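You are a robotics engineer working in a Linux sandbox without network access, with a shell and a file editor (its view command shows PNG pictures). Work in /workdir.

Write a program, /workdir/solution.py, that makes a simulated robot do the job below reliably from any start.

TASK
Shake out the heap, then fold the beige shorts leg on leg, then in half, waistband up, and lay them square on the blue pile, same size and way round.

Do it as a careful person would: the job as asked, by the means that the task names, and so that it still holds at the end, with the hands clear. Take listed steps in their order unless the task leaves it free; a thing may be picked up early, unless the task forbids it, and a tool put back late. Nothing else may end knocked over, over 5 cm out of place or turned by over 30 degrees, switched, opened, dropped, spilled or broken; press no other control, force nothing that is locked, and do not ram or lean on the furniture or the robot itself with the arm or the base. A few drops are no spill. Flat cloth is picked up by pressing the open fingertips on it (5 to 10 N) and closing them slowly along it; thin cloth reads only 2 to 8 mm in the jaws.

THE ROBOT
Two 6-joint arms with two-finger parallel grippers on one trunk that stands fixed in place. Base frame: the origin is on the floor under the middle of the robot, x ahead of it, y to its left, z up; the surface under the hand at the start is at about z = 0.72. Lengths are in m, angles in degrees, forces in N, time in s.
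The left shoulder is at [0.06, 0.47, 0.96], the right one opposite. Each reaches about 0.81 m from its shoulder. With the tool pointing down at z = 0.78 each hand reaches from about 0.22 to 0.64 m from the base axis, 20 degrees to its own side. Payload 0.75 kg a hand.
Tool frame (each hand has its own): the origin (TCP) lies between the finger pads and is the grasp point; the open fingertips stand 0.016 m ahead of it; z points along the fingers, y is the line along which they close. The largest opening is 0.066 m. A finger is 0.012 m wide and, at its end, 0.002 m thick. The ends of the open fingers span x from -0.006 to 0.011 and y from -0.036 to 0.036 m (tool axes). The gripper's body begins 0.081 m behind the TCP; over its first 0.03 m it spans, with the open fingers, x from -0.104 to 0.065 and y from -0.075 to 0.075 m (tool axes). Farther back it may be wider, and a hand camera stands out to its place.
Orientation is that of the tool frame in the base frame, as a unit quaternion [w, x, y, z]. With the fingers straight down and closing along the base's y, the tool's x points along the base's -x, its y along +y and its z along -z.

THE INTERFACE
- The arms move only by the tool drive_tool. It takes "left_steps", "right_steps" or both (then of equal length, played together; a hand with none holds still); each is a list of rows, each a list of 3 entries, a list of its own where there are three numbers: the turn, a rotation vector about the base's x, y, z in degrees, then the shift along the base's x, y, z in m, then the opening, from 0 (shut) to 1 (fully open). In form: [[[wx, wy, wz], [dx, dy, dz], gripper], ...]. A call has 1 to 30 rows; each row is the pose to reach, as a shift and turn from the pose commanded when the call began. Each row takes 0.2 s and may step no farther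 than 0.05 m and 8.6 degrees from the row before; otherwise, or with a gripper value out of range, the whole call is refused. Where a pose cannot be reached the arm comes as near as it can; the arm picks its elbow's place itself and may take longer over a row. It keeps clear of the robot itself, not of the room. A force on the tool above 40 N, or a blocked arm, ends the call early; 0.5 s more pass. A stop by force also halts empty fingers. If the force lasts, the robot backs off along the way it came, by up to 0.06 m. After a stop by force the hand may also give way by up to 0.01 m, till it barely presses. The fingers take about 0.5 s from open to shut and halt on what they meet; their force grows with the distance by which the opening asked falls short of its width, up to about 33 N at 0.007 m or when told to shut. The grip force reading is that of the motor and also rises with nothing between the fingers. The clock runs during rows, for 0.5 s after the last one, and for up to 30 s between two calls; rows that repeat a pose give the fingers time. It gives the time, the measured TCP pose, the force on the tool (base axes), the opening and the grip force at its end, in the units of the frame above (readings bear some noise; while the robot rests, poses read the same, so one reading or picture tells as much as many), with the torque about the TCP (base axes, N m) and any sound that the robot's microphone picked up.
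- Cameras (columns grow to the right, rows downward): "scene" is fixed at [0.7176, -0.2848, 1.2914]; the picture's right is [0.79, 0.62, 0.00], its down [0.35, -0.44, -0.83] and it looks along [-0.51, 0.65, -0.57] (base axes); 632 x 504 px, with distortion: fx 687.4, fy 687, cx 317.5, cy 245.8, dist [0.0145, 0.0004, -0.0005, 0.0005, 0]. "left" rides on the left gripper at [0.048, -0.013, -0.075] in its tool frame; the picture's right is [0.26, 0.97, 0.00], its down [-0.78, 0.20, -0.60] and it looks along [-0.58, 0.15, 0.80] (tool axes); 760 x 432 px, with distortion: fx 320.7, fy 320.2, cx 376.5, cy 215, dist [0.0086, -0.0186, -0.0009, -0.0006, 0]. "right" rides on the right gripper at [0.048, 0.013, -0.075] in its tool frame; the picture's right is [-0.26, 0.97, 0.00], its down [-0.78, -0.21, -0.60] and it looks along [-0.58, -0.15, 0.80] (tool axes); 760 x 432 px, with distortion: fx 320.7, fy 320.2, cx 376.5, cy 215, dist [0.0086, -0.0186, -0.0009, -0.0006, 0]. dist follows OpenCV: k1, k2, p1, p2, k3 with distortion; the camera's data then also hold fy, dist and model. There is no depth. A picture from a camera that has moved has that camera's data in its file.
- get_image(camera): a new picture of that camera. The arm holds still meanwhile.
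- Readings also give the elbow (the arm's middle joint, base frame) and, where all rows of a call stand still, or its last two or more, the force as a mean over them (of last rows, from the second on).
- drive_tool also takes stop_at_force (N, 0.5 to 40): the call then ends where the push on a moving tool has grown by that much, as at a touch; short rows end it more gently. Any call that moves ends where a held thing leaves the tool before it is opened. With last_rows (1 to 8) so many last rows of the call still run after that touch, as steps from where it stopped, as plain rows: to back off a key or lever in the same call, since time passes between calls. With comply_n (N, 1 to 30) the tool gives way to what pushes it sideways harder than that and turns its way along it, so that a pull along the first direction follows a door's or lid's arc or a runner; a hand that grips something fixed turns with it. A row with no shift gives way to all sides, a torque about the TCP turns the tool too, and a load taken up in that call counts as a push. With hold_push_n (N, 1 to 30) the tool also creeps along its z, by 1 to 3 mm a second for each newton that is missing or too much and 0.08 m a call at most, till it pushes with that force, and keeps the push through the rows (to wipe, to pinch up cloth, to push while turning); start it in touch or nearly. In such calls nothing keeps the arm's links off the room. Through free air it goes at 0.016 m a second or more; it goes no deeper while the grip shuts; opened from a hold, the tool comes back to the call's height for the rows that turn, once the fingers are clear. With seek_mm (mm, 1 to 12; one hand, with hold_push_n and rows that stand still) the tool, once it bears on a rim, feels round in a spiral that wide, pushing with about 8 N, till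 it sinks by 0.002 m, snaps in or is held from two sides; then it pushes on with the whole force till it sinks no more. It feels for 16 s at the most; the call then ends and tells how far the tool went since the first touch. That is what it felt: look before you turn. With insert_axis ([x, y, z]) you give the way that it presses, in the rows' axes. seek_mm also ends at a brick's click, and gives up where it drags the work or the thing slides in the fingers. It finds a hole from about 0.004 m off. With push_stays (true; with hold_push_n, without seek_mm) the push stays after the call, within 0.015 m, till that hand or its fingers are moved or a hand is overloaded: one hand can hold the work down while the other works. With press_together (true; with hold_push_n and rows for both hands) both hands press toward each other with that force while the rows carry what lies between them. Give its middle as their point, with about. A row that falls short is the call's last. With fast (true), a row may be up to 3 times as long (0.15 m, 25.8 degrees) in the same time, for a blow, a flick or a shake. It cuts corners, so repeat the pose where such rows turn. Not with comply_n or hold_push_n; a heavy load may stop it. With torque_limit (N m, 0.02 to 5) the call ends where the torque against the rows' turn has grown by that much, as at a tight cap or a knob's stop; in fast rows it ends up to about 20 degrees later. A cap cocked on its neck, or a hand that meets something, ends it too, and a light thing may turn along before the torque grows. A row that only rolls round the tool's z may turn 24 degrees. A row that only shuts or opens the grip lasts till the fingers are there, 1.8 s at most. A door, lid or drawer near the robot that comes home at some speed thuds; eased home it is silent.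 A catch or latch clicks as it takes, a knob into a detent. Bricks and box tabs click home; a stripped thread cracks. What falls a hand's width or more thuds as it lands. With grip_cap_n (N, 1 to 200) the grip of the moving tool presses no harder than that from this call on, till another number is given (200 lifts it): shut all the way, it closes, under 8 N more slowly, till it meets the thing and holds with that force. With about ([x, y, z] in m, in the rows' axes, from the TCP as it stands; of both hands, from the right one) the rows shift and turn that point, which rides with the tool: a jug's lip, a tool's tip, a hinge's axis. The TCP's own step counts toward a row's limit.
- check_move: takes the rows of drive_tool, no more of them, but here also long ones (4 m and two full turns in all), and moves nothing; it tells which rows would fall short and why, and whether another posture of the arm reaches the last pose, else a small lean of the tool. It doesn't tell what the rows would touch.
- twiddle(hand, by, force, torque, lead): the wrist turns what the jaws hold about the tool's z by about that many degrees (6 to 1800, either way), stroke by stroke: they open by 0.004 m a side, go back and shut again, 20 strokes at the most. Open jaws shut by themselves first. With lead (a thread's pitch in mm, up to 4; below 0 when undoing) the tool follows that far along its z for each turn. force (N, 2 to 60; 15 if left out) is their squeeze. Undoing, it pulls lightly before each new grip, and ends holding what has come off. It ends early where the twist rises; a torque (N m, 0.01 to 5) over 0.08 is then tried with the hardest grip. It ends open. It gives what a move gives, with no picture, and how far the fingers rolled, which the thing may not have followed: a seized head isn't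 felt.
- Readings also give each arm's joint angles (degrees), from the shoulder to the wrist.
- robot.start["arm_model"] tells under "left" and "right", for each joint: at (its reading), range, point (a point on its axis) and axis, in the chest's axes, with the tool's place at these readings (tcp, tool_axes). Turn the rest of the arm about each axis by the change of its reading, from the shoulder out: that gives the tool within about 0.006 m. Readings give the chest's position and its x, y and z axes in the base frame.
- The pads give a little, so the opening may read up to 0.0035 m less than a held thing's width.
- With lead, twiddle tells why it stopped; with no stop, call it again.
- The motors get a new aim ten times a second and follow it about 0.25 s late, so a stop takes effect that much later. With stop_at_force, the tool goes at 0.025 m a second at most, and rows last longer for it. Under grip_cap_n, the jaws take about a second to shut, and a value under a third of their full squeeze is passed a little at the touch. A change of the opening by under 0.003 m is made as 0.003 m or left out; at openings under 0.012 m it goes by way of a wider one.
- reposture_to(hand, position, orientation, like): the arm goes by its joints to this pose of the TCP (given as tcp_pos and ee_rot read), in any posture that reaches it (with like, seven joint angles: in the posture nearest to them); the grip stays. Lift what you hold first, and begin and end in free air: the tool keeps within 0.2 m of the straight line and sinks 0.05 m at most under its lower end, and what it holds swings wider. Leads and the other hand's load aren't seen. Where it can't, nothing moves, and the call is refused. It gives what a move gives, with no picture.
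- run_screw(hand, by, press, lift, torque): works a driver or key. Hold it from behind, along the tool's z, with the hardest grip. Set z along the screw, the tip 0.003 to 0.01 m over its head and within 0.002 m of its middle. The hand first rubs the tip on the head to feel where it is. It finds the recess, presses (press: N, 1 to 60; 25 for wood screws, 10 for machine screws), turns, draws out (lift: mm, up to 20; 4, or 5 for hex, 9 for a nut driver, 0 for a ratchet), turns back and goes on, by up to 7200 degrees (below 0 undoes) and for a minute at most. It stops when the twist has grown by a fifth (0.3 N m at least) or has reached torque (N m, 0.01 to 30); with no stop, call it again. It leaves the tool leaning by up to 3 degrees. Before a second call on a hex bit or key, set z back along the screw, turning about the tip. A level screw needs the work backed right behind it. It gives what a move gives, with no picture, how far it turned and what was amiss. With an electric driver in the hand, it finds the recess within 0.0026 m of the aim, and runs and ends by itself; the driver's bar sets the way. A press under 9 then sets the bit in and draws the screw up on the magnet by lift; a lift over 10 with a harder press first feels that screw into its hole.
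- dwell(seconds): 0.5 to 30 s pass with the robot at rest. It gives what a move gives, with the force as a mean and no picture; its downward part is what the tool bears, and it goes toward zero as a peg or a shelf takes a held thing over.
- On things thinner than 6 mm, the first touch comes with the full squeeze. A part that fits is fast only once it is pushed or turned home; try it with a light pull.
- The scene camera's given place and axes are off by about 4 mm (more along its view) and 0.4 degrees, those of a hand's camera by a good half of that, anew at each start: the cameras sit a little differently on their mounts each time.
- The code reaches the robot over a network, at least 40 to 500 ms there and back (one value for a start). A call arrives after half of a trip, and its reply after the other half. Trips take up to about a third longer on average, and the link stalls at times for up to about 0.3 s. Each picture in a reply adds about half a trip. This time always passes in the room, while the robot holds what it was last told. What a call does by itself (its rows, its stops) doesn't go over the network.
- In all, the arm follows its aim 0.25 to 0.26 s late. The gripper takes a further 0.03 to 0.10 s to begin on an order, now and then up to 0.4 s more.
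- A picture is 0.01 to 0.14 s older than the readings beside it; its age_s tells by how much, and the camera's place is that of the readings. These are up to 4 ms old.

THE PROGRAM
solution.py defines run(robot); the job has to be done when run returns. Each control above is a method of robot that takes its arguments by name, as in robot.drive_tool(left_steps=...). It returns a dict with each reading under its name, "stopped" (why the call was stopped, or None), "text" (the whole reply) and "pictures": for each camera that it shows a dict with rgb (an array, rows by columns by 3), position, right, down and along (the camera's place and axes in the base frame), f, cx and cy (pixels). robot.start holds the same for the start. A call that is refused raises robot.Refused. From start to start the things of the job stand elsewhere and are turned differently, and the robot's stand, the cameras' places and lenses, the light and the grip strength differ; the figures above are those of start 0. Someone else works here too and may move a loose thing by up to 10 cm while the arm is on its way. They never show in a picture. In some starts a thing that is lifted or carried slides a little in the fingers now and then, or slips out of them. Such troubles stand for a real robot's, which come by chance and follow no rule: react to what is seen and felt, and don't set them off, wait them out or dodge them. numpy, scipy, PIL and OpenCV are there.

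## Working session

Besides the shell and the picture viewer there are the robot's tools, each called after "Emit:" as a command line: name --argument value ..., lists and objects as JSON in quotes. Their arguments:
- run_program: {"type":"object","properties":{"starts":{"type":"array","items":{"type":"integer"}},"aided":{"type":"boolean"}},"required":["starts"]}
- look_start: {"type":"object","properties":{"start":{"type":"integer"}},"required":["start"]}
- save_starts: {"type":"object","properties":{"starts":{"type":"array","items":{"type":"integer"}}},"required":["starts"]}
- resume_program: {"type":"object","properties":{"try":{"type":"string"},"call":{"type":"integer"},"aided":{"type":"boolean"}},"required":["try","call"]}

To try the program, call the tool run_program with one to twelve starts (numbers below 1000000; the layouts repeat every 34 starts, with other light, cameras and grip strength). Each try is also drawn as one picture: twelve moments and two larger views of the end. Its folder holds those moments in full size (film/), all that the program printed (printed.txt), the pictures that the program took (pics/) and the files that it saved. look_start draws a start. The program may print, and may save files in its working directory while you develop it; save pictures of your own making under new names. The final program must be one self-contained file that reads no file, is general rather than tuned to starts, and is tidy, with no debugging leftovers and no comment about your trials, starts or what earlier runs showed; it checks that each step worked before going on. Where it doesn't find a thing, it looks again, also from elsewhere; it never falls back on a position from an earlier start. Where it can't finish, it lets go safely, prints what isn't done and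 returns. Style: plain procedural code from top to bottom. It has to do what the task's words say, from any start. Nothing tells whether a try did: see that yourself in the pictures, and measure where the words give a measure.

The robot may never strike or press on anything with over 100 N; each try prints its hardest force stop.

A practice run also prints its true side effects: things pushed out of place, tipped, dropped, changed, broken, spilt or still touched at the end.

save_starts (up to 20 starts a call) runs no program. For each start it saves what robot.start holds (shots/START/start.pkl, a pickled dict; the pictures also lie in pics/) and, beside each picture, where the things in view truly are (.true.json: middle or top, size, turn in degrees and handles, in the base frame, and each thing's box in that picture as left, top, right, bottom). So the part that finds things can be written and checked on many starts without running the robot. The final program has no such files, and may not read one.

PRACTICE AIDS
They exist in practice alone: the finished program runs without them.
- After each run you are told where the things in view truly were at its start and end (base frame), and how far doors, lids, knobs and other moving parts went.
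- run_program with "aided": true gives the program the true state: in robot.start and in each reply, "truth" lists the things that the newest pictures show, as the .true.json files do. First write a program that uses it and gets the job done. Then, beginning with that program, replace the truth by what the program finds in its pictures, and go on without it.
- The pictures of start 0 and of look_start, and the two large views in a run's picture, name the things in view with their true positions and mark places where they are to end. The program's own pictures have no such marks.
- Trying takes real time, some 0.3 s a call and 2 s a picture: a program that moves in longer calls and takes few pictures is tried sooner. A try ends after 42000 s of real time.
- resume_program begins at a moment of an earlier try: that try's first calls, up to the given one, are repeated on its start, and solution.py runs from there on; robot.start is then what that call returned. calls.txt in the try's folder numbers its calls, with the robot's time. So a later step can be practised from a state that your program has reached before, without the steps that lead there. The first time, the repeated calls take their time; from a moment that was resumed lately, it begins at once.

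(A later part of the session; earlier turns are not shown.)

```bash
cd /workdir; cat dev/a_arm.py
```

```text
import cv2
import numpy as np
from scipy.interpolate import CubicHermiteSpline
from scipy.optimize import least_squares
from scipy.spatial.transform import Rotation as Rot

HANDS = ('left', 'right')
SIDE = {'left': 1, 'right': -1}
OTHER = {'left': 'right', 'right': 'left'}
SHOULDER = {h: np.array([0.06, 0.47 * SIDE[h], 0.96]) for h in HANDS}
UPPER_ARM, FOREARM, HAND, ELBOW_OFFSET = 0.3059, 0.30, 0.20, 11.3
TIP_DEPTH, GRIP_DEPTH, HALF_OPENING = 0.016, 0.012, 0.033
DOWN = Rot.from_quat([0, 1, 0, 0])
TABLE = 0.72
BOARD_THICKNESS, PILE_HEIGHT, CLUTTER_HEIGHT = 0.008, 0.04, 0.09
UP = np.array([0.0, 0.0, 1.0])
CELL, MAP_ORIGIN, MAP_SHAPE = 0.002, np.array([0.08, -0.7]), (880, 480)
GREEN, TAN, BLUE, GREY_BLUE, HIDDEN = 1, 2, 3, 4, 5
SURVEY_POSES = ((0.35, 0.4, 1.12, 15, -80), (0.32, 0.22, 1.15, 5, 0), (0.35, 0.42, 1.12, 15, 80),
                (0.42, 0.48, 1.15, 30, 165), (0.42, 0.15, 1.13, 38, 165))
SWING, NEAREST, FARTHEST = 40, 0.255, 0.73
PUSH, SQUEEZE = 9, 14
BITE, STACK_BITE, SIDE_BITE, SWEEP = 0.04, 0.045, 0.05, 0.025
INSET, STACK_INSET = 0.018, 0.026
WAIST_SPAN, OPEN_ENOUGH = 0.335, 0.8
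FAN_HEADINGS = (-85, -120, -45)
TILT, SPLAY, TRAIL, LIFT, STEER = 15, 0.0, 0.18, 0.06, 0

S = {}


# ---------------------------------------------------------------- geometry

def wrap(angle):
    return (angle + 180) % 360 - 180


def heading(v):
    return np.degrees(np.arctan2(v[1], v[0]))


def towards(angle):
    return np.array([np.cos(np.radians(angle)), np.sin(np.radians(angle))])


def unit(v):
    return np.asarray(v, float) / (np.linalg.norm(v, axis=-1, keepdims=True) + 1e-12)


def at(xy, z):
    return np.array([xy[0], xy[1], z], float)


def turn_z(angle):
    return Rot.from_euler('z', angle, degrees=True)


def orient(yaw, lean=0, lean_to=0):
    """Tool pointing down, its -x along yaw, then tipped so that it points towards lean_to."""
    return Rot.from_rotvec(np.radians(lean) * at(towards(lean_to - 90), 0)) * turn_z(yaw) * DOWN


def azimuth(h, p):
    return heading(np.asarray(p)[:2] - SHOULDER[h][:2])


def radial(h, p, lean=0, twist=0):
    """Tool leaning outward in the plane of the arm."""
    return orient(azimuth(h, p) + twist, lean, azimuth(h, p))


def forward(h, q):
    """Tool position and rotation matrix from pan, lift, elbow, roll, pitch and twist."""
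    upper, fore, wrist = Rot.from_euler('ZYZ', [[q[0], q[1] + ELBOW_OFFSET, 0], [q[0], q[1] + q[2], 0], q[3:]],
                                        degrees=True).as_matrix()
    tool = fore @ wrist
    return SHOULDER[h] + upper[:, 2] * UPPER_ARM + fore[:, 2] * FOREARM + tool[:, 2] * HAND, tool


def inverse(h, p, tool):
    """The joint angles of a pose, and the wrist's place as seen from the shoulder."""
    wrist = np.asarray(p) - HAND * tool.apply(UP) - SHOULDER[h]
    d = np.clip(np.linalg.norm(wrist), 0.1, 0.6)
    bend = 180 - np.degrees(np.arccos((UPPER_ARM ** 2 + FOREARM ** 2 - d * d) / (2 * UPPER_ARM * FOREARM)))
    lift = np.degrees(np.arctan2(np.hypot(*wrist[:2]), wrist[2])
                      - np.arccos((UPPER_ARM ** 2 + d * d - FOREARM ** 2) / (2 * UPPER_ARM * d)))
    fore = Rot.from_euler('ZY', [heading(wrist), lift + bend], degrees=True)
    roll, pitch, twist = (fore.inv() * tool).as_euler('ZYZ', degrees=True)
    if abs(roll) > 100:
        roll, pitch, twist = wrap(roll + 180), -pitch, wrap(twist + 180)
    return np.array([heading(wrist), lift - ELBOW_OFFSET, bend + ELBOW_OFFSET, roll, pitch, twist]), wrist


def reachable(h, p, tool, spare=0.0):
    """Whether the arm takes this pose with some room left in every joint."""
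    q, wrist = inverse(h, p, tool)
    _, lift, _, roll, pitch, twist = q - S['fit'][h][6:]
    out = np.hypot(*wrist[:2]) + spare
    return (0.13 < np.hypot(out, wrist[2]) < 0.592 and out > 0.08 and lift < 68
            and abs(roll) < 85 and -100 < pitch < 120 and abs(twist) < 168)


def reach_pose(h, tip, yaw, least_lean=0, swing=0):
    """Pose with the fingertips at tip and the least lean; swing and then tip give way if no lean reaches it."""
    tip = np.array(tip, float)
    twist = np.clip(yaw - azimuth(h, tip), -160, 160)
    if tip[0] < NEAREST and tip[2] < 0.88 and least_lean == 0:
        tool = orient(azimuth(h, tip) + twist, min(45, (NEAREST - tip[0]) / 0.0013), 180)
        return tip - GRIP_DEPTH * tool.apply(UP), tool
    for _ in range(70):
        for lean in range(least_lean, max(least_lean, 45 if tip[2] < 0.83 else 90) + 1, 3):
            tool = turn_z(swing) * radial(h, tip, lean, twist)
            p = tip - GRIP_DEPTH * tool.apply(UP)
            if reachable(h, p, tool, 0.012):
                return p, tool
        if swing:
            swing -= np.clip(swing, -8, 8)
        else:
            tip[:2] -= 0.008 * towards(azimuth(h, tip))
    return p, tool


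def with_errors(h, p, tool, sign):
    """A pose as read turned into the true one (sign 1), or the other way round (sign -1)."""
    q = inverse(h, p, tool)[0]
    before, after = forward(h, q), forward(h, q + sign * S['fit'][h][6:])
    return [p + after[0] - before[0], Rot.from_matrix(after[1] @ before[1].T) * tool]


# ---------------------------------------------------------------- moving

def reading(h):
    w, x, y, z = S['reply'][h + '_ee_rot']
    return [np.array(S['reply'][h + '_tcp_pos']), Rot.from_quat([x, y, z, w])]


def measured(h):
    return with_errors(h, *reading(h), 1)


def fingertip(h):
    p, tool = measured(h)
    return p + GRIP_DEPTH * tool.apply(UP)


def between(h, a, b, s, by_joints):
    """Pose part way from a to b, either by the joints or straight with the tool turning along with the arm."""
    grip = a[2] + (b[2] - a[2]) * s
    if by_joints:
        ends = [inverse(h, *e[:2])[0] for e in (a, b)]
        p, axes = forward(h, ends[0] + (ends[1] - ends[0]) * s)
        return [p, Rot.from_matrix(axes), grip]
    ends = [(turn_z(-azimuth(h, e[0])) * e[1] * DOWN.inv()).as_euler('YXZ') for e in (a, b)]
    p = a[0] + (b[0] - a[0]) * s
    return [p, turn_z(azimuth(h, p)) * Rot.from_euler('YXZ', ends[0] + (ends[1] - ends[0]) * s) * DOWN, grip]


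def row_sizes(paths):
    return np.array([(np.linalg.norm(a[0] - b[0]), np.degrees((a[1] * b[1].inv()).magnitude()))
                     for rows in paths for a, b in zip(rows, rows[1:])])


def way(p=None, tool=None, grip=None, step=0.048, rows=1, by_joints=False):
    """A waypoint; what is left out stays as it is. step is the longest row, rows their least number."""
    return {'pose': [None if p is None else np.array(p, float), tool, grip], 'step': step, 'rows': rows,
            'by_joints': by_joints}


def move(ways, hold=0, **options):
    """Drives each hand through its waypoints, all in step. False if the robot stopped early."""
    path = {h: [S['sent'][h][:2] + S[h][2:]] for h in ways}
    for points in zip(*ways.values()):
        goal, n = {}, 1
        for h, w in zip(ways, points):
            pose = [old if new is None else new for old, new in zip(S[h], w['pose'])]
            n = max(n, w['rows'], int(np.ceil(np.linalg.norm(pose[0] - S[h][0]) / w['step'] - 1e-6)))
            S[h], goal[h] = pose, with_errors(h, *pose[:2], -1) + pose[2:]
        while True:
            part = {h: [between(h, path[h][-1], goal[h], i / n, w['by_joints']) for i in range(n + 1)]
                    for h, w in zip(ways, points)}
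            if (row_sizes(part.values()) < [0.14, 24]).all():
                break
            n += 1
        for h in ways:
            path[h] += part[h][1:]
    path = {h: rows + rows[-1:] * hold for h, rows in path.items()}
    if (row_sizes(path.values()) > [0.0498, 8.5]).any():
        options['fast'] = True
    for first in range(1, len(next(iter(path.values()))), 30):
        steps = {h + '_steps': [[np.degrees((r[1] * rows[first - 1][1].inv()).as_rotvec()).round(4).tolist(),
                                 (r[0] - rows[first - 1][0]).round(6).tolist(), float(np.clip(r[2], 0, 1))]
                                for r in rows[first:first + 30]] for h, rows in path.items()}
        reply = S['reply'] = S['robot'].drive_tool(**steps, **options)
        if reply['stopped'] or any('reach' in key for key in reply):
            note('STOPPED', reply['stopped'], [(key[:5], reply[key]) for key in reply if 'reach' in key])  # DEV
            for h in ways:
                S[h], S['sent'][h] = measured(h) + S[h][2:], reading(h)
            return False
    S['sent'].update({h: rows[-1] for h, rows in path.items()})
    return True
```

```bash
cd /workdir; cat dev/d_job.py
```

```text
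# ---------------------------------------------------------------- looking

def picture(h):
    reply = S['robot'].get_image(camera=h)
    record(h, reply)  # DEV
    view = make_view(h, reply['pictures'][h])
    return settle(view) if 'board' in S['fit'] else view


def rest_way(h):
    p = np.array([0.33, 0.42 * SIDE[h], 1.08])
    return way(p, radial(h, p, 15, 60 * SIDE[h]), 1, 0.12, by_joints=True)


def look_way(h, xy, height, swing=0):
    """Waypoint from which the hand's camera sees xy from above, between its fingers."""
    lean_to = azimuth(h, xy) + swing * SIDE[h]
    for lean in range(47, 100, 4):
        tool = orient(lean_to + 155 * SIDE[h], lean, lean_to)
        ray = tool.apply([-0.78, 0.13 * SIDE[h], 0.62])
        p = at(xy, TABLE) + ray * height / ray[2] - tool.apply([0.048, -0.013 * SIDE[h], -0.075])
        if reachable(h, p, tool, 0.025):
            return way(p, tool, 1, 0.12, by_joints=True)
    return look_way(h, xy, height, swing - 10) if swing > 0 else rest_way(h)


def look(targets, height, swings=(0,), parked=()):
    """Pictures from above of each hand's target."""
    views = []
    for swing in swings:
        ways = {h: [look_way(h, xy, height, swing)] for h, xy in targets.items()}
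        move({**ways, **{h: [rest_way(h)] for h in parked}}, hold=1)
        views += [picture(h) for h in targets]
    return views


def survey():
    """Looks round, calibrates the cameras and finds table, pile, heap and clutter."""
    views = [make_view(h, start) for h, start in S['robot'].start['pictures'].items()]
    for rise in (0.0, 0.1):
        for x, y, z, lean, twist in SURVEY_POSES:
            move({h: [way([x, y * SIDE[h], z + rise], radial(h, [x, y * SIDE[h]], lean, twist * SIDE[h]), 1, 0.1)]
                  for h in HANDS}, hold=1)
            views += [picture(h) for h in HANDS]
        table = guess_table(views)
        if table is None:
            continue
        S['fit']['table'] = table
        calibrate(views, (0.15, 0.08, 0.04))
        pile = find_pile(views)
        if pile is None:
            continue
        S['fit']['board'] = guess_board(views, fit_box(pile))
        calibrate(views, (0.04, 0.02))
        cloth, pile = find_cloth(views)[0], find_pile(views)
        if cloth is None or pile is None:
            continue
        S['pile'] = fit_box(pile)
        S['middle'], S['clutter'] = cells_of(cloth).mean(0), find_clutter(views, cloth)
        S['near'] = np.sort(box_corners(S['fit']['table'])[:, 0])[:2].mean()
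        S['room'] = [cells_of(S['clutter'])[:, 1].max(initial=-0.35), box_corners(S['fit']['board'])[:, 1].min()]
        note('survey', S['near'], np.array(S['room']), S['pile'], S['fit']['left'][6:].round(1), S['fit']['right'][6:].round(1))  # DEV
        return True
    return False


# ---------------------------------------------------------------- handling cloth

def touch_point(xy, tool, level):
    """Where the TCP is when the fingertips touch the level at xy."""
    axes = tool.as_matrix()
    tip = TIP_DEPTH * axes[:, 2]
    return at(xy - tip[:2], level - tip[2] - min(0.011 * axes[2, 0], -0.006 * axes[2, 0]))


def has_room(p, tool):
    """Whether the gripper's body keeps off the clutter and off the robot's own stand."""
    body = p + tool.apply([[x, y, -0.07] for x in (0, -0.11, 0.09) for y in (0, -0.08, 0.08)])
    return body[0, 0] > NEAREST and not (sample(S['clutter'], body) & (body[:, 2] < TABLE + CLUTTER_HEIGHT)).any()


def pinch_tool(h, places, yaws, leeway=30, leans=range(-36, 46, 4)):
    """The most upright tool with level fingertips that reaches the places, its pads about along one of yaws."""
    choices = [(abs(off) * 20 / max(leeway, 1) + abs(lean) + 25 * rank, yaw + off, lean)
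               for rank, yaw in enumerate(yaws) for off in range(-leeway, leeway + 1, 10) for lean in leans]
    for _, yaw, lean in sorted(choices):
        tool = orient(yaw, lean, yaw if abs(wrap(yaw - azimuth(h, places[0]))) < 90 else yaw + 180)
        touches = [touch_point(xy, tool, TABLE) for xy in places]
        if all(reachable(h, p - 0.01 * UP, tool, 0.012) and has_room(p, tool) for p in touches):
            return tool
    return None


def edge_bite(h, point, outward, yaws, depth=None, **limits):
    """A pinch over an edge: one finger pins the cloth, the other sweeps in from beside it."""
    start = point + outward * (HALF_OPENING - (depth or BITE))
    places = [start, start - outward * SWEEP]
    return places + [pinch_tool(h, places, yaws, **limits)]


def holds(hands):
    return all(0.0005 < S['reply'][h + '_width'] < 0.035 for h in hands)


def pinch(bites, cloth, level=TABLE, opening=1.0):
    """Presses the open fingertips down and closes them; a bite is where they land, where they meet, and the tool."""
    if any(tool is None for _, _, tool in bites.values()):
        note('no tool', {h: b[0].round(3) for h, b in bites.items()})  # DEV
        return False
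    S['first'] = S.get('first') and 'left' not in bites
    touch = {h: touch_point(start, tool, level) for h, (start, _, tool) in bites.items()}
    ways = {}
    for h, (_, _, tool) in bites.items():
        back = -tool.apply(UP) if tool.apply([1, 0, 0])[2] < 0 else UP
        ways[h] = [way(touch[h] + 0.09 * back + 0.08 * UP, tool, 1, 0.11, by_joints=True), way(touch[h] + 0.09 * back)]
    if not move(ways):
        return False
    tag('hover')  # DEV
    for h in bites:
        shift = cloth_shift(picture(h), cloth, bites[h][0], level)
        if shift is None:
            return False
        touch[h][:2] += shift
    move({h: [way(touch[h] + 0.055 * UP, grip=opening), way(touch[h] + 0.025 * UP)] for h in bites})
    report('low', bites)  # DEV
    for h in bites:
        S['sent'][h] = reading(h)
    move({h: [way(touch[h] + 0.002 * UP, rows=2)] for h in bites}, hold=5, hold_push_n=PUSH, insert_axis=[0, 0, -1])
    report('press', bites)  # DEV
    for h in bites:
        S[h][0] = at(S[h][0], measured(h)[0][2] - 0.005)
        S['sent'][h] = with_errors(h, *S[h][:2], -1)
    meet = {h: S[h][0] + at(end - start, 0) for h, (start, end, _) in bites.items()}
    move({h: [way(meet[h], grip=0.15, rows=5), way(meet[h] + 0.006 * UP, grip=0)] for h in bites}, hold=1, grip_cap_n=200)
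    report('shut', bites)  # DEV
    move({h: [way(meet[h] + 0.012 * UP, grip=0), way(rows=2), way(meet[h] + 0.05 * UP, rows=2)] for h in bites},
         grip_cap_n=SQUEEZE)
    report('lift', bites)  # DEV
    if not holds(bites):
        release(bites)
        return False
    return True


def release(hands, away=np.zeros(2)):
    """Opens the fingers, and on leaving wipes what stood up between them down towards away."""
    move({h: [way(S[h][0] + at(0.012 * away, 0.002), grip=0.55), way(rows=2), way(S[h][0] + at(0.042 * away, 0.01), rows=2),
              way(S[h][0] + at(0.05 * away, 0.05)), way(S[h][0] + at(0.04 * away, 0.13), grip=1)] for h in hands},
         grip_cap_n=200)


def carry(h, tip, yaw, step=0.048, lean=0, swing=0):
    return way(*reach_pose(h, tip, yaw, lean, swing), step=step)


def dangle(xy, z, wrist, step):
    """Waypoint for the left hand; wrist is its twist and swing, with which what hangs from it turns."""
    return carry('left', at(xy, z), azimuth('left', xy) + wrist[0], step, 45, wrist[1])


def shake(hands, times):
    move({h: [way(S[h][0] - 0.1 * k * UP, step=0.12) for _ in range(times) for k in (1, 0)] for h in hands}, hold=1)
    report('shake', hands)  # DEV
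    return holds(hands)


def carry_between(span, stations):
    """Carries an edge between the hands; a station is its middle, its yaw and tilt, the row length and the lean."""
    ways = {h: [] for h in HANDS}
    facing = {'left': 1 if S['reply']['left_joint angles'][6] < -60 and S['first'] else -1, 'right': 1}
    for middle, yaw, tilt, step, lean in stations:
        half = Rot.from_euler('ZX', [yaw, tilt], degrees=True).apply([0, span / 2, 0])
        for h in HANDS:
            ways[h].append(carry(h, middle + SIDE[h] * half, yaw + 90 * facing[h], step, lean))
    move(ways)
    return holds(HANDS)


# ---------------------------------------------------------------- the job

def take_first_corner():
    """The left hand pinches the corner of the heap that looks most like one of the waistband's."""
    for attempt in range(4):
        tag('heap')  # DEV
        cloth, bare = find_cloth(look({'left': S['middle']}, 0.42 + 0.04 * attempt, (0, SWING), ['right']))
        if cloth is None:
            continue
        S['middle'] = cells_of(cloth).mean(0)
        corners = sorted(find_corners(cloth, bare), key=lambda corner: roundness(corner) + 60 * min(
            [np.linalg.norm(corner['point'] - hint) for hint in S['hints']], default=0))
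        corners = dev_corner(corners, (3,) if not S['hints'] else (2, 3))  # DEV
        for corner in corners[:2]:
            inward = unit(sum(corner['edges']))
            place = corner['point'] + inward * (0.018 + corner['blunt'])
            tool = pinch_tool('left', [place], [heading(inward)], 50)
            if tool is not None:
                if pinch({'left': [place, place + 0.003 * inward, tool]}, cloth, opening=0.72):
                    return True
                break
    return False


def take_second_corner():
    """Shakes the shorts from the left hand, lays them out, and pinches the waistband's far corner with the right."""
    goal = np.array([max(0.33, S['near'] + 0.14), np.clip(S['room'][0] + 0.15, 0.0, 0.09)])
    ahead, aside = towards(DRAG), towards(DRAG + VEER)
    base = goal + 0.13 * towards(DRAG + 90)
    for wrist in WRISTS:
        move({'left': [way(S['left'][0] + 0.1 * UP), dangle(base - 0.1 * ahead, 1.41, wrist, 0.09)],
              'right': [rest_way('right')] * 2})
        if not shake(['left'], 2):
            return False
        snap('scene', 'hang')  # DEV
        move({'left': [dangle(base - 0.36 * ahead, 1.37, wrist, 0.1), dangle(base - 0.39 * ahead, 1.26, wrist, 0.08),
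                       dangle(base - 0.09 * ahead, 1.09, wrist, 0.07), dangle(base + 0.03 * ahead, 1.02, wrist, 0.06),
                       dangle(base + 0.03 * ahead + 0.1 * aside, 0.95, wrist, 0.05),
                       dangle(base + 0.03 * ahead + 0.19 * aside, 0.87, wrist, 0.05)]})
        held, views = fingertip('left'), []
        S['hints'], S['middle'], S['first'] = [held[:2]], base - 0.1 * ahead, True
        if not holds(['left']):
            return False
        tag('fan')  # DEV
        for swing in (0, SWING):
            views += look({'right': goal}, 0.4, [swing])
            cloth, bare = find_cloth(views)
            if cloth is None:
                continue
            found = []
            for corner in find_corners(cloth, bare):
                span, to_hand = np.linalg.norm(at(corner['point'], TABLE) - held), unit(held[:2] - corner['point'])
                corner['edges'].sort(key=lambda edge: -edge @ to_hand)
                if 0.28 < span < 0.37 and corner['edges'][0] @ to_hand > 0.5:
                    found.append(corner)
            found = dev_corner(sorted(found, key=roundness), (2, 3), find_corners(cloth, bare), held)  # DEV
            if found:
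                corner = min(found, key=roundness)
                waist, seam = corner['edges']
                outward = unit(waist * (seam @ waist) - seam)
                if pinch({'right': edge_bite('right', corner['point'] + (INSET + corner['blunt']) * waist, outward,
                                             [heading(waist)], leeway=40)}, cloth):
                    return holds(HANDS)
                views = []
        tag('x')  # DEV
    return False


def lay_flat():
    """Shakes the shorts by their waistband and flings them out; gives the waistband's ends and how open they lie."""
    x, y = max(0.315, S['near'] + 0.08), np.clip(S['room'][0] + 0.28, 0.04, 0.2)
    far = min(0.62, SHOULDER['right'][0] + np.sqrt(FARTHEST ** 2 - (y - WAIST_SPAN / 2 - SHOULDER['right'][1]) ** 2))
    if not (carry_between(WAIST_SPAN - 0.03, [([0.36, y, 1.0], 0, 0, 0.06, 21)])
            and carry_between(WAIST_SPAN, [([far - FLING, y, 1.29], 0, 0, 0.08, 42)]) and shake(HANDS, 3)):
        return None
    snap('scene', 'spread')  # DEV
    laid = carry_between(WAIST_SPAN, [([far, y, 1.21], 0, 0, 0.125, 63), ([far + 0.01, y, 1.0], 0, 0, 0.11, 54),
                                      ([far - 0.04, y, 0.92], 0, 0, 0.05, 42), ([0.43, y, 0.81], 0, 0, 0.048, 21),
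                                      ([x + 0.03, y, 0.765], 0, 0, 0.04, 0), ([x, y, TABLE + 0.012], 0, 0, 0.03, 0)])
    S['hints'], S['middle'] = [fingertip(h)[:2] + [-0.03, 0.018 * SIDE[h]] for h in HANDS], np.array([x + 0.1, y])
    if not laid:
        return None
    release(HANDS, np.array([-0.9, 0.0]))
    tag('flat')  # DEV
    cloth, bare = find_cloth(look({'left': [x + 0.12, y + 0.16], 'right': [x + 0.12, y - 0.16]}, 0.52))
    if cloth is None:
        return None
    left, right = S['hints'] = waist_ends(cloth, *S['hints'])
    across, down = unit(left - right), towards(heading(left - right) - 90)
    shape = [(0.0, 0.18), (0.2, 0.24), (0.4, 0.24), (0.4, -0.24), (0.2, -0.24), (0.0, -0.18)]
    covered = 1 - bare[polygon_mask([(left + right) / 2 + a * down + b * across for a, b in shape])].mean()
    note('flat', left, right, float(covered)); truth('flat')  # DEV
    return cloth, left, right, covered


def waist_bites(left, right, insets, **limits):
    across = unit(left - right)
    outward = towards(heading(across) + 90)
    return {h: edge_bite(h, end - SIDE[h] * across * insets[h], outward, [heading(-SIDE[h] * across)], **limits)
            for h, end in zip(HANDS, (left, right)) if h in insets}


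def put_down():
    """Lays whatever the hands still hold on the middle of the table, and lets go."""
    x, y = max(0.36, S['near'] + 0.17), np.clip(S['room'][0] + 0.2, 0.0, 0.12)
    if holds(HANDS):
        span = np.linalg.norm(fingertip('left') - fingertip('right'))
        carry_between(span, [([x + 0.1, y + 0.05, 1.1], 0, 0, 0.07, 45), ([x - 0.03, y + 0.05, TABLE + 0.03], 0, 0, 0.05, 33)])
    else:
        for h in HANDS:
            if holds([h]):
                tips = [x, y + 0.1 * SIDE[h], 1.15], [x, y - 0.1 * SIDE[h], 0.95], [x + 0.02, y + 0.05 * SIDE[h], TABLE + 0.06]
                move({h: [carry(h, tip, -90 * SIDE[h], 0.07) for tip in tips], OTHER[h]: [rest_way(OTHER[h])] * 3})
    held = [h for h in HANDS if holds([h])]
    if held:
        S['hints'], S['middle'] = [fingertip(h)[:2] for h in held], np.array([x + 0.04, y + 0.05])
        release(held)


def shake_out():
    """From the heap to shorts that lie open with their waistband towards the robot."""
    if not (take_first_corner() and take_second_corner()):
        return None
    for attempt in range(3):
        flat = lay_flat()
        if flat is None:
            return None
        cloth, left, right, covered = flat
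        if covered > OPEN_ENOUGH and WAIST_SPAN < np.linalg.norm(left - right) < WAIST_SPAN + 0.055:
            return cloth, left, right
        if attempt == 2 or covered < 0.6 or not pinch(waist_bites(left, right, {h: INSET for h in HANDS}), cloth):
            return None


def fold_legs(cloth, left, right):
    """Lays the waistband's left end on its right one and lifts it doubled, so that leg falls on leg."""
    across, down = unit(left - right), towards(heading(left - right) - 90)
    if not pinch({'left': edge_bite('left', left - INSET * across, -down, [heading(across)])}, cloth):
        return None
    centre, radius = (left + right) / 2, np.linalg.norm(left - right) / 2 - INSET
    arc = [(centre + across * radius * towards(a)[0] + down * (BITE + 0.02 * towards(a)[1]), 0.85 * radius * towards(a)[1], a)
           for a in range(30, 181, 30)]
    move({'left': [carry('left', at(xy, TABLE + 0.018 + rise), heading(across) - a, 0.045) for xy, rise, a in arc]})
    S['hints'] = [right]
    if not holds(['left']):
        return None
    release(['left'], -down)
    for attempt in range(3):
        tag('leg')  # DEV
        cloth, _ = find_cloth(look({'left': (centre + right) / 2 + 0.04 * down}, 0.36, parked=['right']))
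        truth('leg')  # DEV
        if cloth is None:
            continue
        ends = [edge_point(cloth, end + 0.03 * down, side * across, 0.006) - 0.03 * down for end, side in ((centre, 1), (right, -1))]
        insets = {'left': INSET, 'right': STACK_INSET + np.clip((right - ends[1]) @ across, 0, 0.015)}
        note('leg', ends[0], ends[1], insets)  # DEV
        if pinch(waist_bites(*ends, insets, depth=STACK_BITE, leeway=0, leans=range(28, 46, 4)), cloth):
            span = np.linalg.norm(fingertip('left') - fingertip('right'))
            if not dev_stack(): continue  # DEV
            return span
    return None


def fold_half(span):
    """Lets the doubled legs down on the table, hung askew so that they spread, and lays the waistband over them."""
    x = max(0.275, S['near'] + 0.06)
    y = min(np.clip(S['room'][0] + 0.16, -0.04, 0.07), S['room'][1] - 0.2) + span / 2
    skew = np.tan(np.radians(TILT))
    if not (carry_between(span, [([0.36, y, 0.95], 0, 0, 0.06, 33), ([x + 0.14, y - 0.39 * skew - SPLAY, 1.3], -TILT, TILT, 0.08, 51)])
            and shake(HANDS, 3)):
        return False
    snap('scene', 'half')  # DEV
    if not carry_between(span, [([x + 0.17, y - 0.39 * skew - SPLAY, 1.22], -TILT, TILT, 0.04, 45),
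                                ([x + 0.06, y - 0.33 * skew - SPLAY, 1.14], -TILT, TILT, 0.03, 42),
                                ([x - 0.075, y - 0.15 * skew - SPLAY, 1.0], -TILT, TILT, 0.035, 36),
                                ([x - 0.05, y - 0.18 * skew, 0.935], -TILT, TILT, 0.035, 36)]):
        return False
    snap('scene', 'z')  # DEV
    if not carry_between(span, [([x + 0.06, y - 0.06 * skew, 0.92], 0, TILT / 3, 0.035, 33), ([x + 0.17, y, 0.84], 0, 0, 0.035, 33),
                                ([x + 0.233, y, TABLE + 0.025], 0, 0, 0.03, 33)]):
        return False
    report('folded')  # DEV
    S['hints'], S['middle'] = [fingertip('right')[:2] + [0.04, -0.02]], np.array([x + 0.13, y - 0.04])
    release(HANDS, np.array([1.0, 0.0]))
    return True


def see_folded():
    tag('folded')  # DEV
    cloth, _ = find_cloth(look({'left': S['middle']}, 0.52, (0, SWING), ['right']))
    note('folded', fit_box(cloth)); truth('folded')  # DEV
    return cloth


def see_pile():
    tag('pile')  # DEV
    views = look({'left': S['pile'][:2]}, 0.56, (SWING, 0), ['right'])
    pile = find_pile(views)
    note('pile', fit_box(pile), TR.get('folded blue shorts'))  # DEV
    return pile


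def draw_onto_pile(cloth, pile):
    """Draws the folded shorts up onto the pile by the corner where both folds meet."""
    tip = tip_of(cloth, 135)
    corner = np.array([edge_point(cloth, tip - [0, 0.05], towards(180))[0], edge_point(cloth, tip + [0.05, 0], towards(90))[1]])
    if not pinch({'left': dev_bite(cloth, tip, corner)}, cloth):
        return False
    start, yaw = fingertip('left')[:2], heading(S['left'][1].apply([-1, 0, 0]))
    yaw = azimuth('left', start) + wrap(yaw - azimuth('left', start))
    ahead = heading(start - cells_of(cloth).mean(0))
    last = ahead + pile[4] + STEER
    end = box_corners(pile)[1] + turn_z(pile[4]).apply(at(start - corner, 0))[:2]
    tails = [start - TRAIL * towards(ahead), end - TRAIL * towards(last)]
    length = np.linalg.norm(tails[1] - tails[0])
    track = CubicHermiteSpline([0, length], tails, [1.3 * towards(ahead), 1.3 * towards(last)])
    ways, over = [], box_mask(pile, 0.06)
    for s in np.linspace(0, length, 19)[1:]:
        xy = track(s) + TRAIL * unit(track(s, 1))
        ways.append(carry('left', at(xy, TABLE + (LIFT if sample(over, xy) else 0.035)), yaw + heading(track(s, 1)) - ahead, 0.04))
    note('draw', corner, start, end, ahead)  # DEV
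    dev_watch(ways)  # DEV
    move({'left': ways + [carry('left', at(end, TABLE + PILE_HEIGHT + 0.014), yaw + last - ahead)]})
    report('placed', ['left'])  # DEV
    release(['left'], towards(D['out'] + pile[4]))
    return True


def run(robot):
    S.update(robot=robot, reply=robot.start, hints=[], fit={'scene': np.zeros(6), 'left': np.zeros(12), 'right': np.zeros(12)})
    S['sent'] = {h: reading(h) for h in HANDS}
    for h in HANDS:
        S[h] = measured(h) + [1.0]
    dev_start()  # DEV
    if not survey():
        print('Not done: the table, the pile or the heap was not found.')
        return
    for _ in range(2):
        flat = shake_out()
        span = flat and fold_legs(*flat)
        if span and fold_half(span):
            pile = see_pile()
            if draw_onto_pile(see_folded(), fit_box(pile)):
                dev_end(pile)  # DEV
            return
        if S['reply']['time_s'] > 85: return  # DEV
        put_down()
```

```bash
cd /workdir; cat dev/b_see.py dev/c_find.py
```

```text
# ---------------------------------------------------------------- cameras

def finger_mask(h, shape):
    """Pixels of a hand's picture that its own open fingers hide."""
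    mask = np.zeros(shape, np.uint8)
    if h in HANDS:
        cv2.fillPoly(mask, [np.array([(0, 135), (280, 113), (280, 150), (135, 432), (0, 432)]),
                            np.array([(473, 195), (488, 167), (700, 275), (760, 290), (760, 432), (524, 432)])], 1)
        mask = cv2.dilate(mask, disc(16))
    return (mask[:, ::-1] if h == 'right' else mask) > 0


def disc(radius):
    return cv2.getStructuringElement(cv2.MORPH_ELLIPSE, (2 * int(radius) + 1,) * 2)


def colour_kinds(rgb):
    """The colour class of each pixel, with red and blue balanced on the table's green."""
    r, g, b = cv2.split(cv2.GaussianBlur(rgb, (0, 0), 1.0) + 3)
    burnt = (r > 250) & (g > 245)
    green = (r < 0.95 * g) & (b < g) & (r + b < 1.82 * g) & (g > 60)
    if green.sum() > 2000:
        gain = np.clip(np.sqrt(1.08 / np.median(b[green] / r[green])), 0.92, 1.05)
        r, b = r / gain, b * gain
    kind = np.zeros(r.shape, np.uint8)
    kind[(b > 1.06 * r) & (b > 1.02 * g) & (b > 35)] = GREY_BLUE
    kind[(b > 1.3 * r) & (b > 1.2 * g) & (b > 35)] = BLUE
    kind[(r < 0.95 * g) & (b < 0.99 * g) & (r + b < 1.86 * g) & (g > 28)] = GREEN
    kind[(r > 0.96 * g) & (b < 0.93 * r) & (r > 45) | burnt] = TAN
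    return kind


def make_view(h, picture):
    """A picture with its colour classes and the joint readings that go with it."""
    view = dict(picture, hand=h, place=np.array(picture['position'], float),
                axes=np.array([picture['right'], picture['down'], picture['along']], float),
                lens=np.array([[picture['f'], 0, picture['cx']], [0, picture['fy'], picture['cy']], [0, 0, 1]]),
                dist=np.array(picture['dist'], float))
    view['given'] = view['place'], view['axes']
    if h in HANDS:
        sign = -SIDE[h]
        view['joints'] = np.array(S['reply'][h + '_joint angles'])[[0, 1, 3, 4, 5, 6]] * [sign, 1, 1, sign, 1, sign]
    view['kind'] = colour_kinds(np.asarray(picture['rgb'], np.float32))
    view['kind'][finger_mask(h, view['kind'].shape)] = HIDDEN
    view['rim'] = green_rim(view)
    return view


def camera_rays(view, pixels):
    flat = cv2.undistortPoints(np.array(pixels, float).reshape(-1, 1, 2), view['lens'], view['dist']).reshape(-1, 2)
    return unit(np.c_[flat, np.ones(len(flat))])


def project(view, points):
    local = (np.asarray(points) - view['place']) @ view['axes'].T
    depth = np.maximum(local[..., 2], 1e-4)
    x, y = np.clip(local[..., 0] / depth, -9, 9), np.clip(local[..., 1] / depth, -9, 9)
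    k1, k2, p1, p2, k3 = view['dist']
    r = np.minimum(x * x + y * y, 2.5)
    gain = 1 + k1 * r + k2 * r ** 2 + k3 * r ** 3
    return np.stack([view['cx'] + view['f'] * (x * gain + 2 * p1 * x * y + p2 * (r + 2 * x * x)),
                     view['cy'] + view['fy'] * (y * gain + p1 * (r + 2 * y * y) + 2 * p2 * x * y)], -1)


def green_rim(view):
    """Rays to the borders of the table's green, and the normal of the plane each border runs in."""
    green = cv2.morphologyEx(np.uint8(view['kind'] == GREEN), cv2.MORPH_OPEN, disc(1))
    clear = cv2.erode(np.uint8(~np.isin(view['kind'], (HIDDEN, BLUE))), disc(5), borderValue=0)
    here, ahead = [np.zeros((1, 2))], [np.ones((1, 2))]
    for line in cv2.findContours(green, cv2.RETR_LIST, cv2.CHAIN_APPROX_NONE)[0]:
        line = line[:, 0]
        if len(line) > 100:
            after, before = np.roll(line, -8, 0), np.roll(line, 8, 0)
            straight = np.linalg.norm((after + before) / 2 - line, axis=1) < 1.3
            keep = straight & (clear[line[:, 1], line[:, 0]] > 0) & (np.arange(len(line)) % 5 == 0)
            along = unit(after - before)
            border = line + 0.5 * along[:, ::-1] * [-1, 1]
            here.append(border[keep])
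            ahead.append((border + along)[keep])
    rays = camera_rays(view, np.vstack(here))
    return rays, unit(np.cross(rays, camera_rays(view, np.vstack(ahead))))


def box_corners(box):
    """Corners of (x, y, length, width, yaw), anticlockwise."""
    half = np.array([[1, 1], [-1, 1], [-1, -1], [1, -1]]) * box[2:4] / 2
    return box[:2] + half[:, :1] * towards(box[4]) + half[:, 1:] * towards(box[4] + 90)


def landmarks(place, table, board):
    """The edges of table and board that border on green as seen from place: their two ends."""
    edges = []
    for box, top in ((table, TABLE), (board, TABLE + BOARD_THICKNESS)):
        if box is not None:
            corners = box_corners(box)
            for a, b in zip(corners, np.roll(corners, -1, 0)):
                z = TABLE if (place[:2] - a) @ towards(heading(b - a) - 90) > 0 else top
                edges.append([at(a, z), at(b, z)][::1 if box is table else -1])
    return np.array(edges)


def match_edges(view, place, axes, edges, tolerance):
    """For each border ray, the edge it lies on, or -1."""
    rays, normals = view['rim'][0] @ axes, view['rim'][1] @ axes
    a, b = edges[:, 0] - place, edges[:, 1] - place
    planes = unit(np.cross(a, b))
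    miss = np.abs(rays @ planes.T)
    miss[(rays @ np.cross(planes, a).T < 0) | (rays @ np.cross(b, planes).T < 0) | (normals @ planes.T < 0.975)] = 9
    return np.where(miss.min(1) < tolerance, miss.argmin(1), -1)


def edge_misses(view, place, axes, edges, match):
    planes = unit(np.cross(edges[:, 0] - place, edges[:, 1] - place))
    return (view['rim'][0][match >= 0] @ axes * planes[match[match >= 0]]).sum(1)


def true_camera(view, errors):
    """Place and axes of a camera, and how far its tool is off, given joint and mount errors."""
    place, axes = view['given']
    shift, turn = np.zeros(3), np.eye(3)
    if 'joints' in view:
        read, true = forward(view['hand'], view['joints']), forward(view['hand'], view['joints'] + errors[6:])
        shift, turn = true[0] - read[0], true[1] @ read[1].T
        place = true[0] + turn @ (place - read[0])
    axes = cv2.Rodrigues(np.radians(errors[3:6]))[0] @ axes @ turn.T
    return place + errors[:3] @ axes, axes, shift


def calibrate(views, tolerances):
    """Fits the table, the board and each camera's errors so that all views agree on their edges."""
    mount = [0.0025] * 3 + [0.25] * 3
    spread = {'table': [0.05, 0.2, 0.05, 0.2, 1], 'board': [0.02] * 4 + [5], 'scene': [0.004] * 3 + [0.4] * 3,
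              'left': mount + [1, 1, 1, 3, 3, 3], 'right': mount + [1, 1, 1, 3, 3, 3]}
    fit = S['fit']
    names = list(fit)
    cuts = np.cumsum([len(fit[name]) for name in names])[:-1]
    scale = np.concatenate([spread[name] for name in names])
    prior = np.concatenate([fit[name] * (name in ('table', 'board')) for name in names])

    def sights(x):
        guess = dict(zip(names, np.split(x, cuts)))
        for view in views:
            place, axes, shift = true_camera(view, guess[view['hand']])
            yield (view, place, axes, landmarks(place, guess['table'], guess.get('board'))), shift

    def misfit(x, matches, weights, tolerance):
        parts = [(x - prior) / scale]
        for (sight, shift), match, weight in zip(sights(x), matches, weights):
            parts += [weight * np.arcsinh(edge_misses(*sight, match) * 8 / tolerance), shift / 0.012]
        return np.concatenate(parts)

    x = np.concatenate([fit[name] for name in names])
    for tolerance in tolerances:
        matches = [match_edges(*sight, tolerance) for sight, _ in sights(x)]
        weights = [np.sqrt(4 / (12 + np.bincount(m + 1)))[m[m >= 0] + 1] for m in matches]
        x = least_squares(misfit, x, x_scale=scale, max_nfev=4, args=(matches, weights, tolerance)).x
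    fit.update(zip(names, np.split(x, cuts)))
    for view in views:
        view['place'], view['axes'], _ = true_camera(view, fit[view['hand']])


def settle(view):
    """Applies the calibration to a new view and trims its turn to the edges that it shows."""
    place, axes, _ = true_camera(view, S['fit'][view['hand']])
    edges = landmarks(place, S['fit']['table'], None)
    match = match_edges(view, place, axes, edges, 0.015)
    weight = np.sqrt(4 / (30 + np.bincount(match + 1)))[match[match >= 0] + 1]

    def misfit(turn):
        misses = edge_misses(view, place, cv2.Rodrigues(turn)[0] @ axes, edges, match)
        return np.r_[weight * np.arcsinh(misses / 0.003), turn / 0.003]

    view['place'], view['axes'] = place, cv2.Rodrigues(least_squares(misfit, np.zeros(3), x_scale=0.003).x)[0] @ axes
    return view


# ---------------------------------------------------------------- maps of the table top

def to_cell(xy):
    return (np.asarray(xy)[..., :2] - MAP_ORIGIN) / CELL


def to_table(cell):
    return np.asarray(cell) * CELL + MAP_ORIGIN


def cells_of(mask):
    return to_table(np.argwhere(mask)[:, ::-1])


def polygon_mask(corners):
    return cv2.fillPoly(np.zeros(MAP_SHAPE, np.uint8), [np.int32(np.round(to_cell(corners)))], 1) > 0


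def box_mask(box, margin=0.0):
    return polygon_mask(box_corners(box + np.array([0, 0, 2, 2, 0]) * margin))


def morph(mask, operation, radius):
    return cv2.morphologyEx(np.uint8(mask), operation, disc(round(radius / CELL))) > 0


def sample(mask, points):
    cell = np.clip(np.round(to_cell(points)).astype(int), 0, np.array(MAP_SHAPE[::-1]) - 1)
    return mask[cell[..., 1], cell[..., 0]]


def top_view(view, z, layer='kind'):
    """The picture as it falls on the level z, cell by cell."""
    rows, columns = np.mgrid[1.5:MAP_SHAPE[0]:4, 1.5:MAP_SHAPE[1]:4]
    pixels = project(view, np.dstack([to_table(np.dstack([columns, rows])), np.full(rows.shape, z)]))
    pixels = cv2.resize(np.float32(pixels), MAP_SHAPE[::-1])
    return cv2.remap(view[layer], pixels, None, cv2.INTER_NEAREST, borderValue=HIDDEN)


def blobs(mask):
    """The filled connected parts of a mask, largest first."""
    lines = cv2.findContours(np.uint8(mask), cv2.RETR_EXTERNAL, cv2.CHAIN_APPROX_NONE)[0]
    lines = sorted((line for line in lines if cv2.contourArea(line) * CELL ** 2 > 0.004), key=cv2.contourArea)
    return [cv2.drawContours(np.zeros(MAP_SHAPE, np.uint8), [line], 0, 1, -1) > 0 for line in lines[::-1]]


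def outline(mask):
    lines = cv2.findContours(np.uint8(mask), cv2.RETR_EXTERNAL, cv2.CHAIN_APPROX_NONE)[0]
    return to_table(max(lines, key=len)[::-1, 0])


def fit_box(mask):
    """The smallest box around a mask, its length running away from the robot."""
    centre, size, yaw = cv2.minAreaRect(np.float32(outline(mask)))
    quarters = round(yaw / 90)
    return np.array([*centre, *np.roll(size, quarters) + CELL, yaw - 90 * quarters])


def guess_table(views):
    """A first box around the green that the views show."""
    kinds = np.array([top_view(view, TABLE) for view in views])
    found = blobs((kinds == GREEN).sum(0) > 0.4 * (kinds != HIDDEN).sum(0))
    if not found:
        return None
    green = cells_of(found[0])
    near, far = np.percentile(green[:, 0], [10, 90]) @ np.array([[9, -1], [-1, 9]]) / 8
    rays = [(view['place'], view['rim'][0] @ view['axes']) for view in views]
    ys = np.concatenate([place[1] + (TABLE - place[2]) * (ray[:, 1] / ray[:, 2])[ray[:, 2] < -0.4] for place, ray in rays])
    right, left = np.percentile(ys, [2.5, 99])
    return np.array([(near + far) / 2, (left + right) / 2, far - near, left - right, 0])


def find_pile(views):
    """Where the top of the blue pile is, or None."""
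    kinds = np.array([top_view(view, TABLE + PILE_HEIGHT - 0.005) for view in views])
    blue = np.isin(kinds, (BLUE, GREY_BLUE)).sum(0) > 2 * np.isin(kinds, (GREEN, TAN)).sum(0)
    deep = (kinds == BLUE).sum(0) / np.maximum((kinds != HIDDEN).sum(0), 1)
    found = [blob for blob in blobs(morph(blue & box_mask(S['fit']['table']), cv2.MORPH_OPEN, 0.008))
             if deep[blob].sum() * CELL ** 2 > 0.015]
    return max(found, key=lambda blob: deep[blob].mean(), default=None)


def guess_board(views, pile):
    """A first box around the board under the pile."""
    kinds = np.array([top_view(view, TABLE + BOARD_THICKNESS) for view in views])
    wood = (kinds == TAN).sum(0) > np.maximum(2 * (kinds == GREEN).sum(0), 0.2 * (kinds != HIDDEN).sum(0))
    board = morph(wood & box_mask(pile, 0.035) | box_mask(pile, 0.004), cv2.MORPH_CLOSE, 0.01)
    return fit_box(morph(board, cv2.MORPH_OPEN, 0.06))

def find_cloth(views):
    """Where the beige cloth covers the table, and where bare table was seen."""
    kinds = np.array([top_view(view, TABLE + 0.006) for view in views])
    bare = morph((kinds == GREEN).any(0), cv2.MORPH_OPEN, 0.004)
    tan = (kinds == TAN).any(0) & ~bare & box_mask(S['fit']['table'], -0.006) & ~box_mask(S['fit']['board'], 0.008)
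    found = blobs(morph(morph(tan, cv2.MORPH_CLOSE, 0.002), cv2.MORPH_OPEN, 0.002))
    warmth = np.zeros(MAP_SHAPE)
    for view, kind in zip(views, kinds):
        rgb = top_view(view, TABLE + 0.006, 'rgb') + 3.0
        warmth += (kind == TAN) * (1 - rgb[..., 2] / rgb[..., 0])
    warmth /= np.maximum((kinds == TAN).sum(0), 1)
    found = [blob for blob in found if cells_of(blob)[:, 1].min() < S['fit']['board'][1]]
    return max(found, key=lambda blob: (warmth[blob] ** 2).sum()) if found else None, bare


def find_corners(cloth, bare):
    """The corners of the cloth's outline that stand against bare table."""
    line = outline(cloth)
    length = np.r_[0, np.cumsum(np.linalg.norm(np.diff(line[::2], axis=0), axis=1))]
    line = np.stack([np.interp(np.arange(0, length[-1], CELL), length, axis) for axis in line[::2].T], 1)
    back, ahead = unit(np.roll(line, 7, 0) - line), unit(np.roll(line, -7, 0) - line)
    opening = (heading(back.T) - heading(ahead.T)) % 360
    near_bare = morph(bare, cv2.MORPH_DILATE, 0.008)
    corners = []
    for i in np.flatnonzero(opening < 140):
        if np.roll(opening, 8 - i)[:17].argmin() != 8:
            continue
        arms = [line[(i + way_round * np.arange(3, 17)) % len(line)] for way_round in (1, -1)]
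        edges = [unit(arm[7:].mean(0) - arm[:7].mean(0)) for arm in arms]
        angle = (heading(edges[1]) - heading(edges[0])) % 360
        if not 40 < angle < 135 or sample(near_bare, np.vstack(arms)).mean() < 0.8:
            continue
        reach = np.linalg.solve(np.array([edges[0], -edges[1]]).T, arms[1].mean(0) - arms[0].mean(0))
        point = arms[0].mean(0) + reach[0] * edges[0]
        runs = []
        for way_round, edge in zip((1, -1), edges):
            rest = line[(i + way_round * np.arange(4, 120)) % len(line)] - point
            astray = np.abs(rest @ towards(heading(edge) + 90)) > 0.002 + 0.1 * np.abs(rest @ edge)
            runs.append(CELL * (4 + np.r_[astray, True].argmax()))
        ring = point + 0.045 * towards(np.arange(0, 360, 5)).T
        corners.append({'point': point, 'edges': edges, 'angle': angle, 'runs': runs,
                        'blunt': np.linalg.norm(line - point, axis=1).min(), 'crowd': sample(cloth, ring).mean()})
    return corners



def find_clutter(views, cloth):
    """What stands on the table to the right of the cloth, within reach."""
    kinds = np.array([top_view(view, TABLE + CLUTTER_HEIGHT) for view in views])
    other = np.isin(kinds, (0, BLUE, GREY_BLUE)).sum(0) > 3 * np.isin(kinds, (GREEN, TAN)).sum(0) + 1
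    clutter = np.zeros(MAP_SHAPE, bool)
    for blob in blobs(morph(other & box_mask(S['fit']['table'], -0.06), cv2.MORPH_OPEN, 0.02)):
        if cells_of(blob)[:, 1].max() < cells_of(cloth)[:, 1].mean() and cells_of(blob)[:, 0].min() < 0.7:
            clutter |= blob
    return clutter


def roundness(corner):
    """Small for the sharp square corner of a waistband, large for a fold."""
    return corner['blunt'] / 0.002 + abs(corner['angle'] - 90) / 12 + abs(corner['crowd'] - 0.26) / 0.04


def edge_point(cloth, point, outward, lane=0.012):
    """Where the cloth ends on the way outward through point."""
    along, across = np.meshgrid(np.arange(-0.07, 0.07, CELL), np.linspace(-lane, lane, 7))
    inside = sample(cloth, point + along[..., None] * outward + across[..., None] * towards(heading(outward) + 90))
    return point + outward * (along[inside].max() if inside.any() else 0.0)


def tip_of(mask, angle):
    """The point of a mask that lies farthest towards angle."""
    line = outline(mask)
    reach = line @ towards(angle)
    return line[reach > reach.max() - 0.003].mean(0)


def waist_ends(cloth, left, right):
    """The two ends of the waistband's edge, which lies towards the robot from about left to about right."""
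    outward = towards(heading(left - right) + 90)
    edge = np.array([edge_point(cloth, left + (right - left) * s, outward, CELL) for s in np.linspace(0.08, 0.92, 20)])
    fit = cv2.fitLine(np.float32(edge), cv2.DIST_L1, 0, 1e-4, 1e-4).ravel()
    along, middle = fit[:2] * np.sign(fit[:2] @ (left - right)), fit[2:]
    outward = towards(heading(along) + 90)
    ends = []
    for guess, sideways in ((left, along), (right, -along)):
        end = middle + along * ((guess - middle) @ along)
        end = edge_point(cloth, end - 0.024 * outward, sideways, 0.006) + 0.024 * outward
        ends.append(edge_point(cloth, end - 0.022 * sideways, outward) + 0.022 * sideways)
    return ends


def cloth_shift(view, cloth, point, level):
    """How far the cloth's outline near point lies from its place in the map; None if it is gone."""
    kind, centre, span = top_view(view, level + 0.008), tuple(np.round(to_cell(point))), 12
    seen = cv2.getRectSubPix(np.float32(kind == TAN) - np.isin(kind, (GREEN, BLUE, GREY_BLUE)), (49, 49), centre)
    if np.abs(seen).sum() < 200:
        return np.zeros(2)
    known = cv2.getRectSubPix(np.float32(cloth) * 2 - 1, (49 + 2 * span,) * 2, centre)
    agreement = cv2.matchTemplate(known, seen, cv2.TM_CCORR).ravel() / np.abs(seen).sum()
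    shifts = (span - np.mgrid[:2 * span + 1, :2 * span + 1][::-1].reshape(2, -1).T) * CELL
    best = np.argmax(agreement - 2.5 * np.linalg.norm(shifts, axis=1))
    note('track', np.round(shifts[best] * 1000), float(agreement[best]))  # DEV
    return shifts[best] if agreement[best] > 0.55 else None
```

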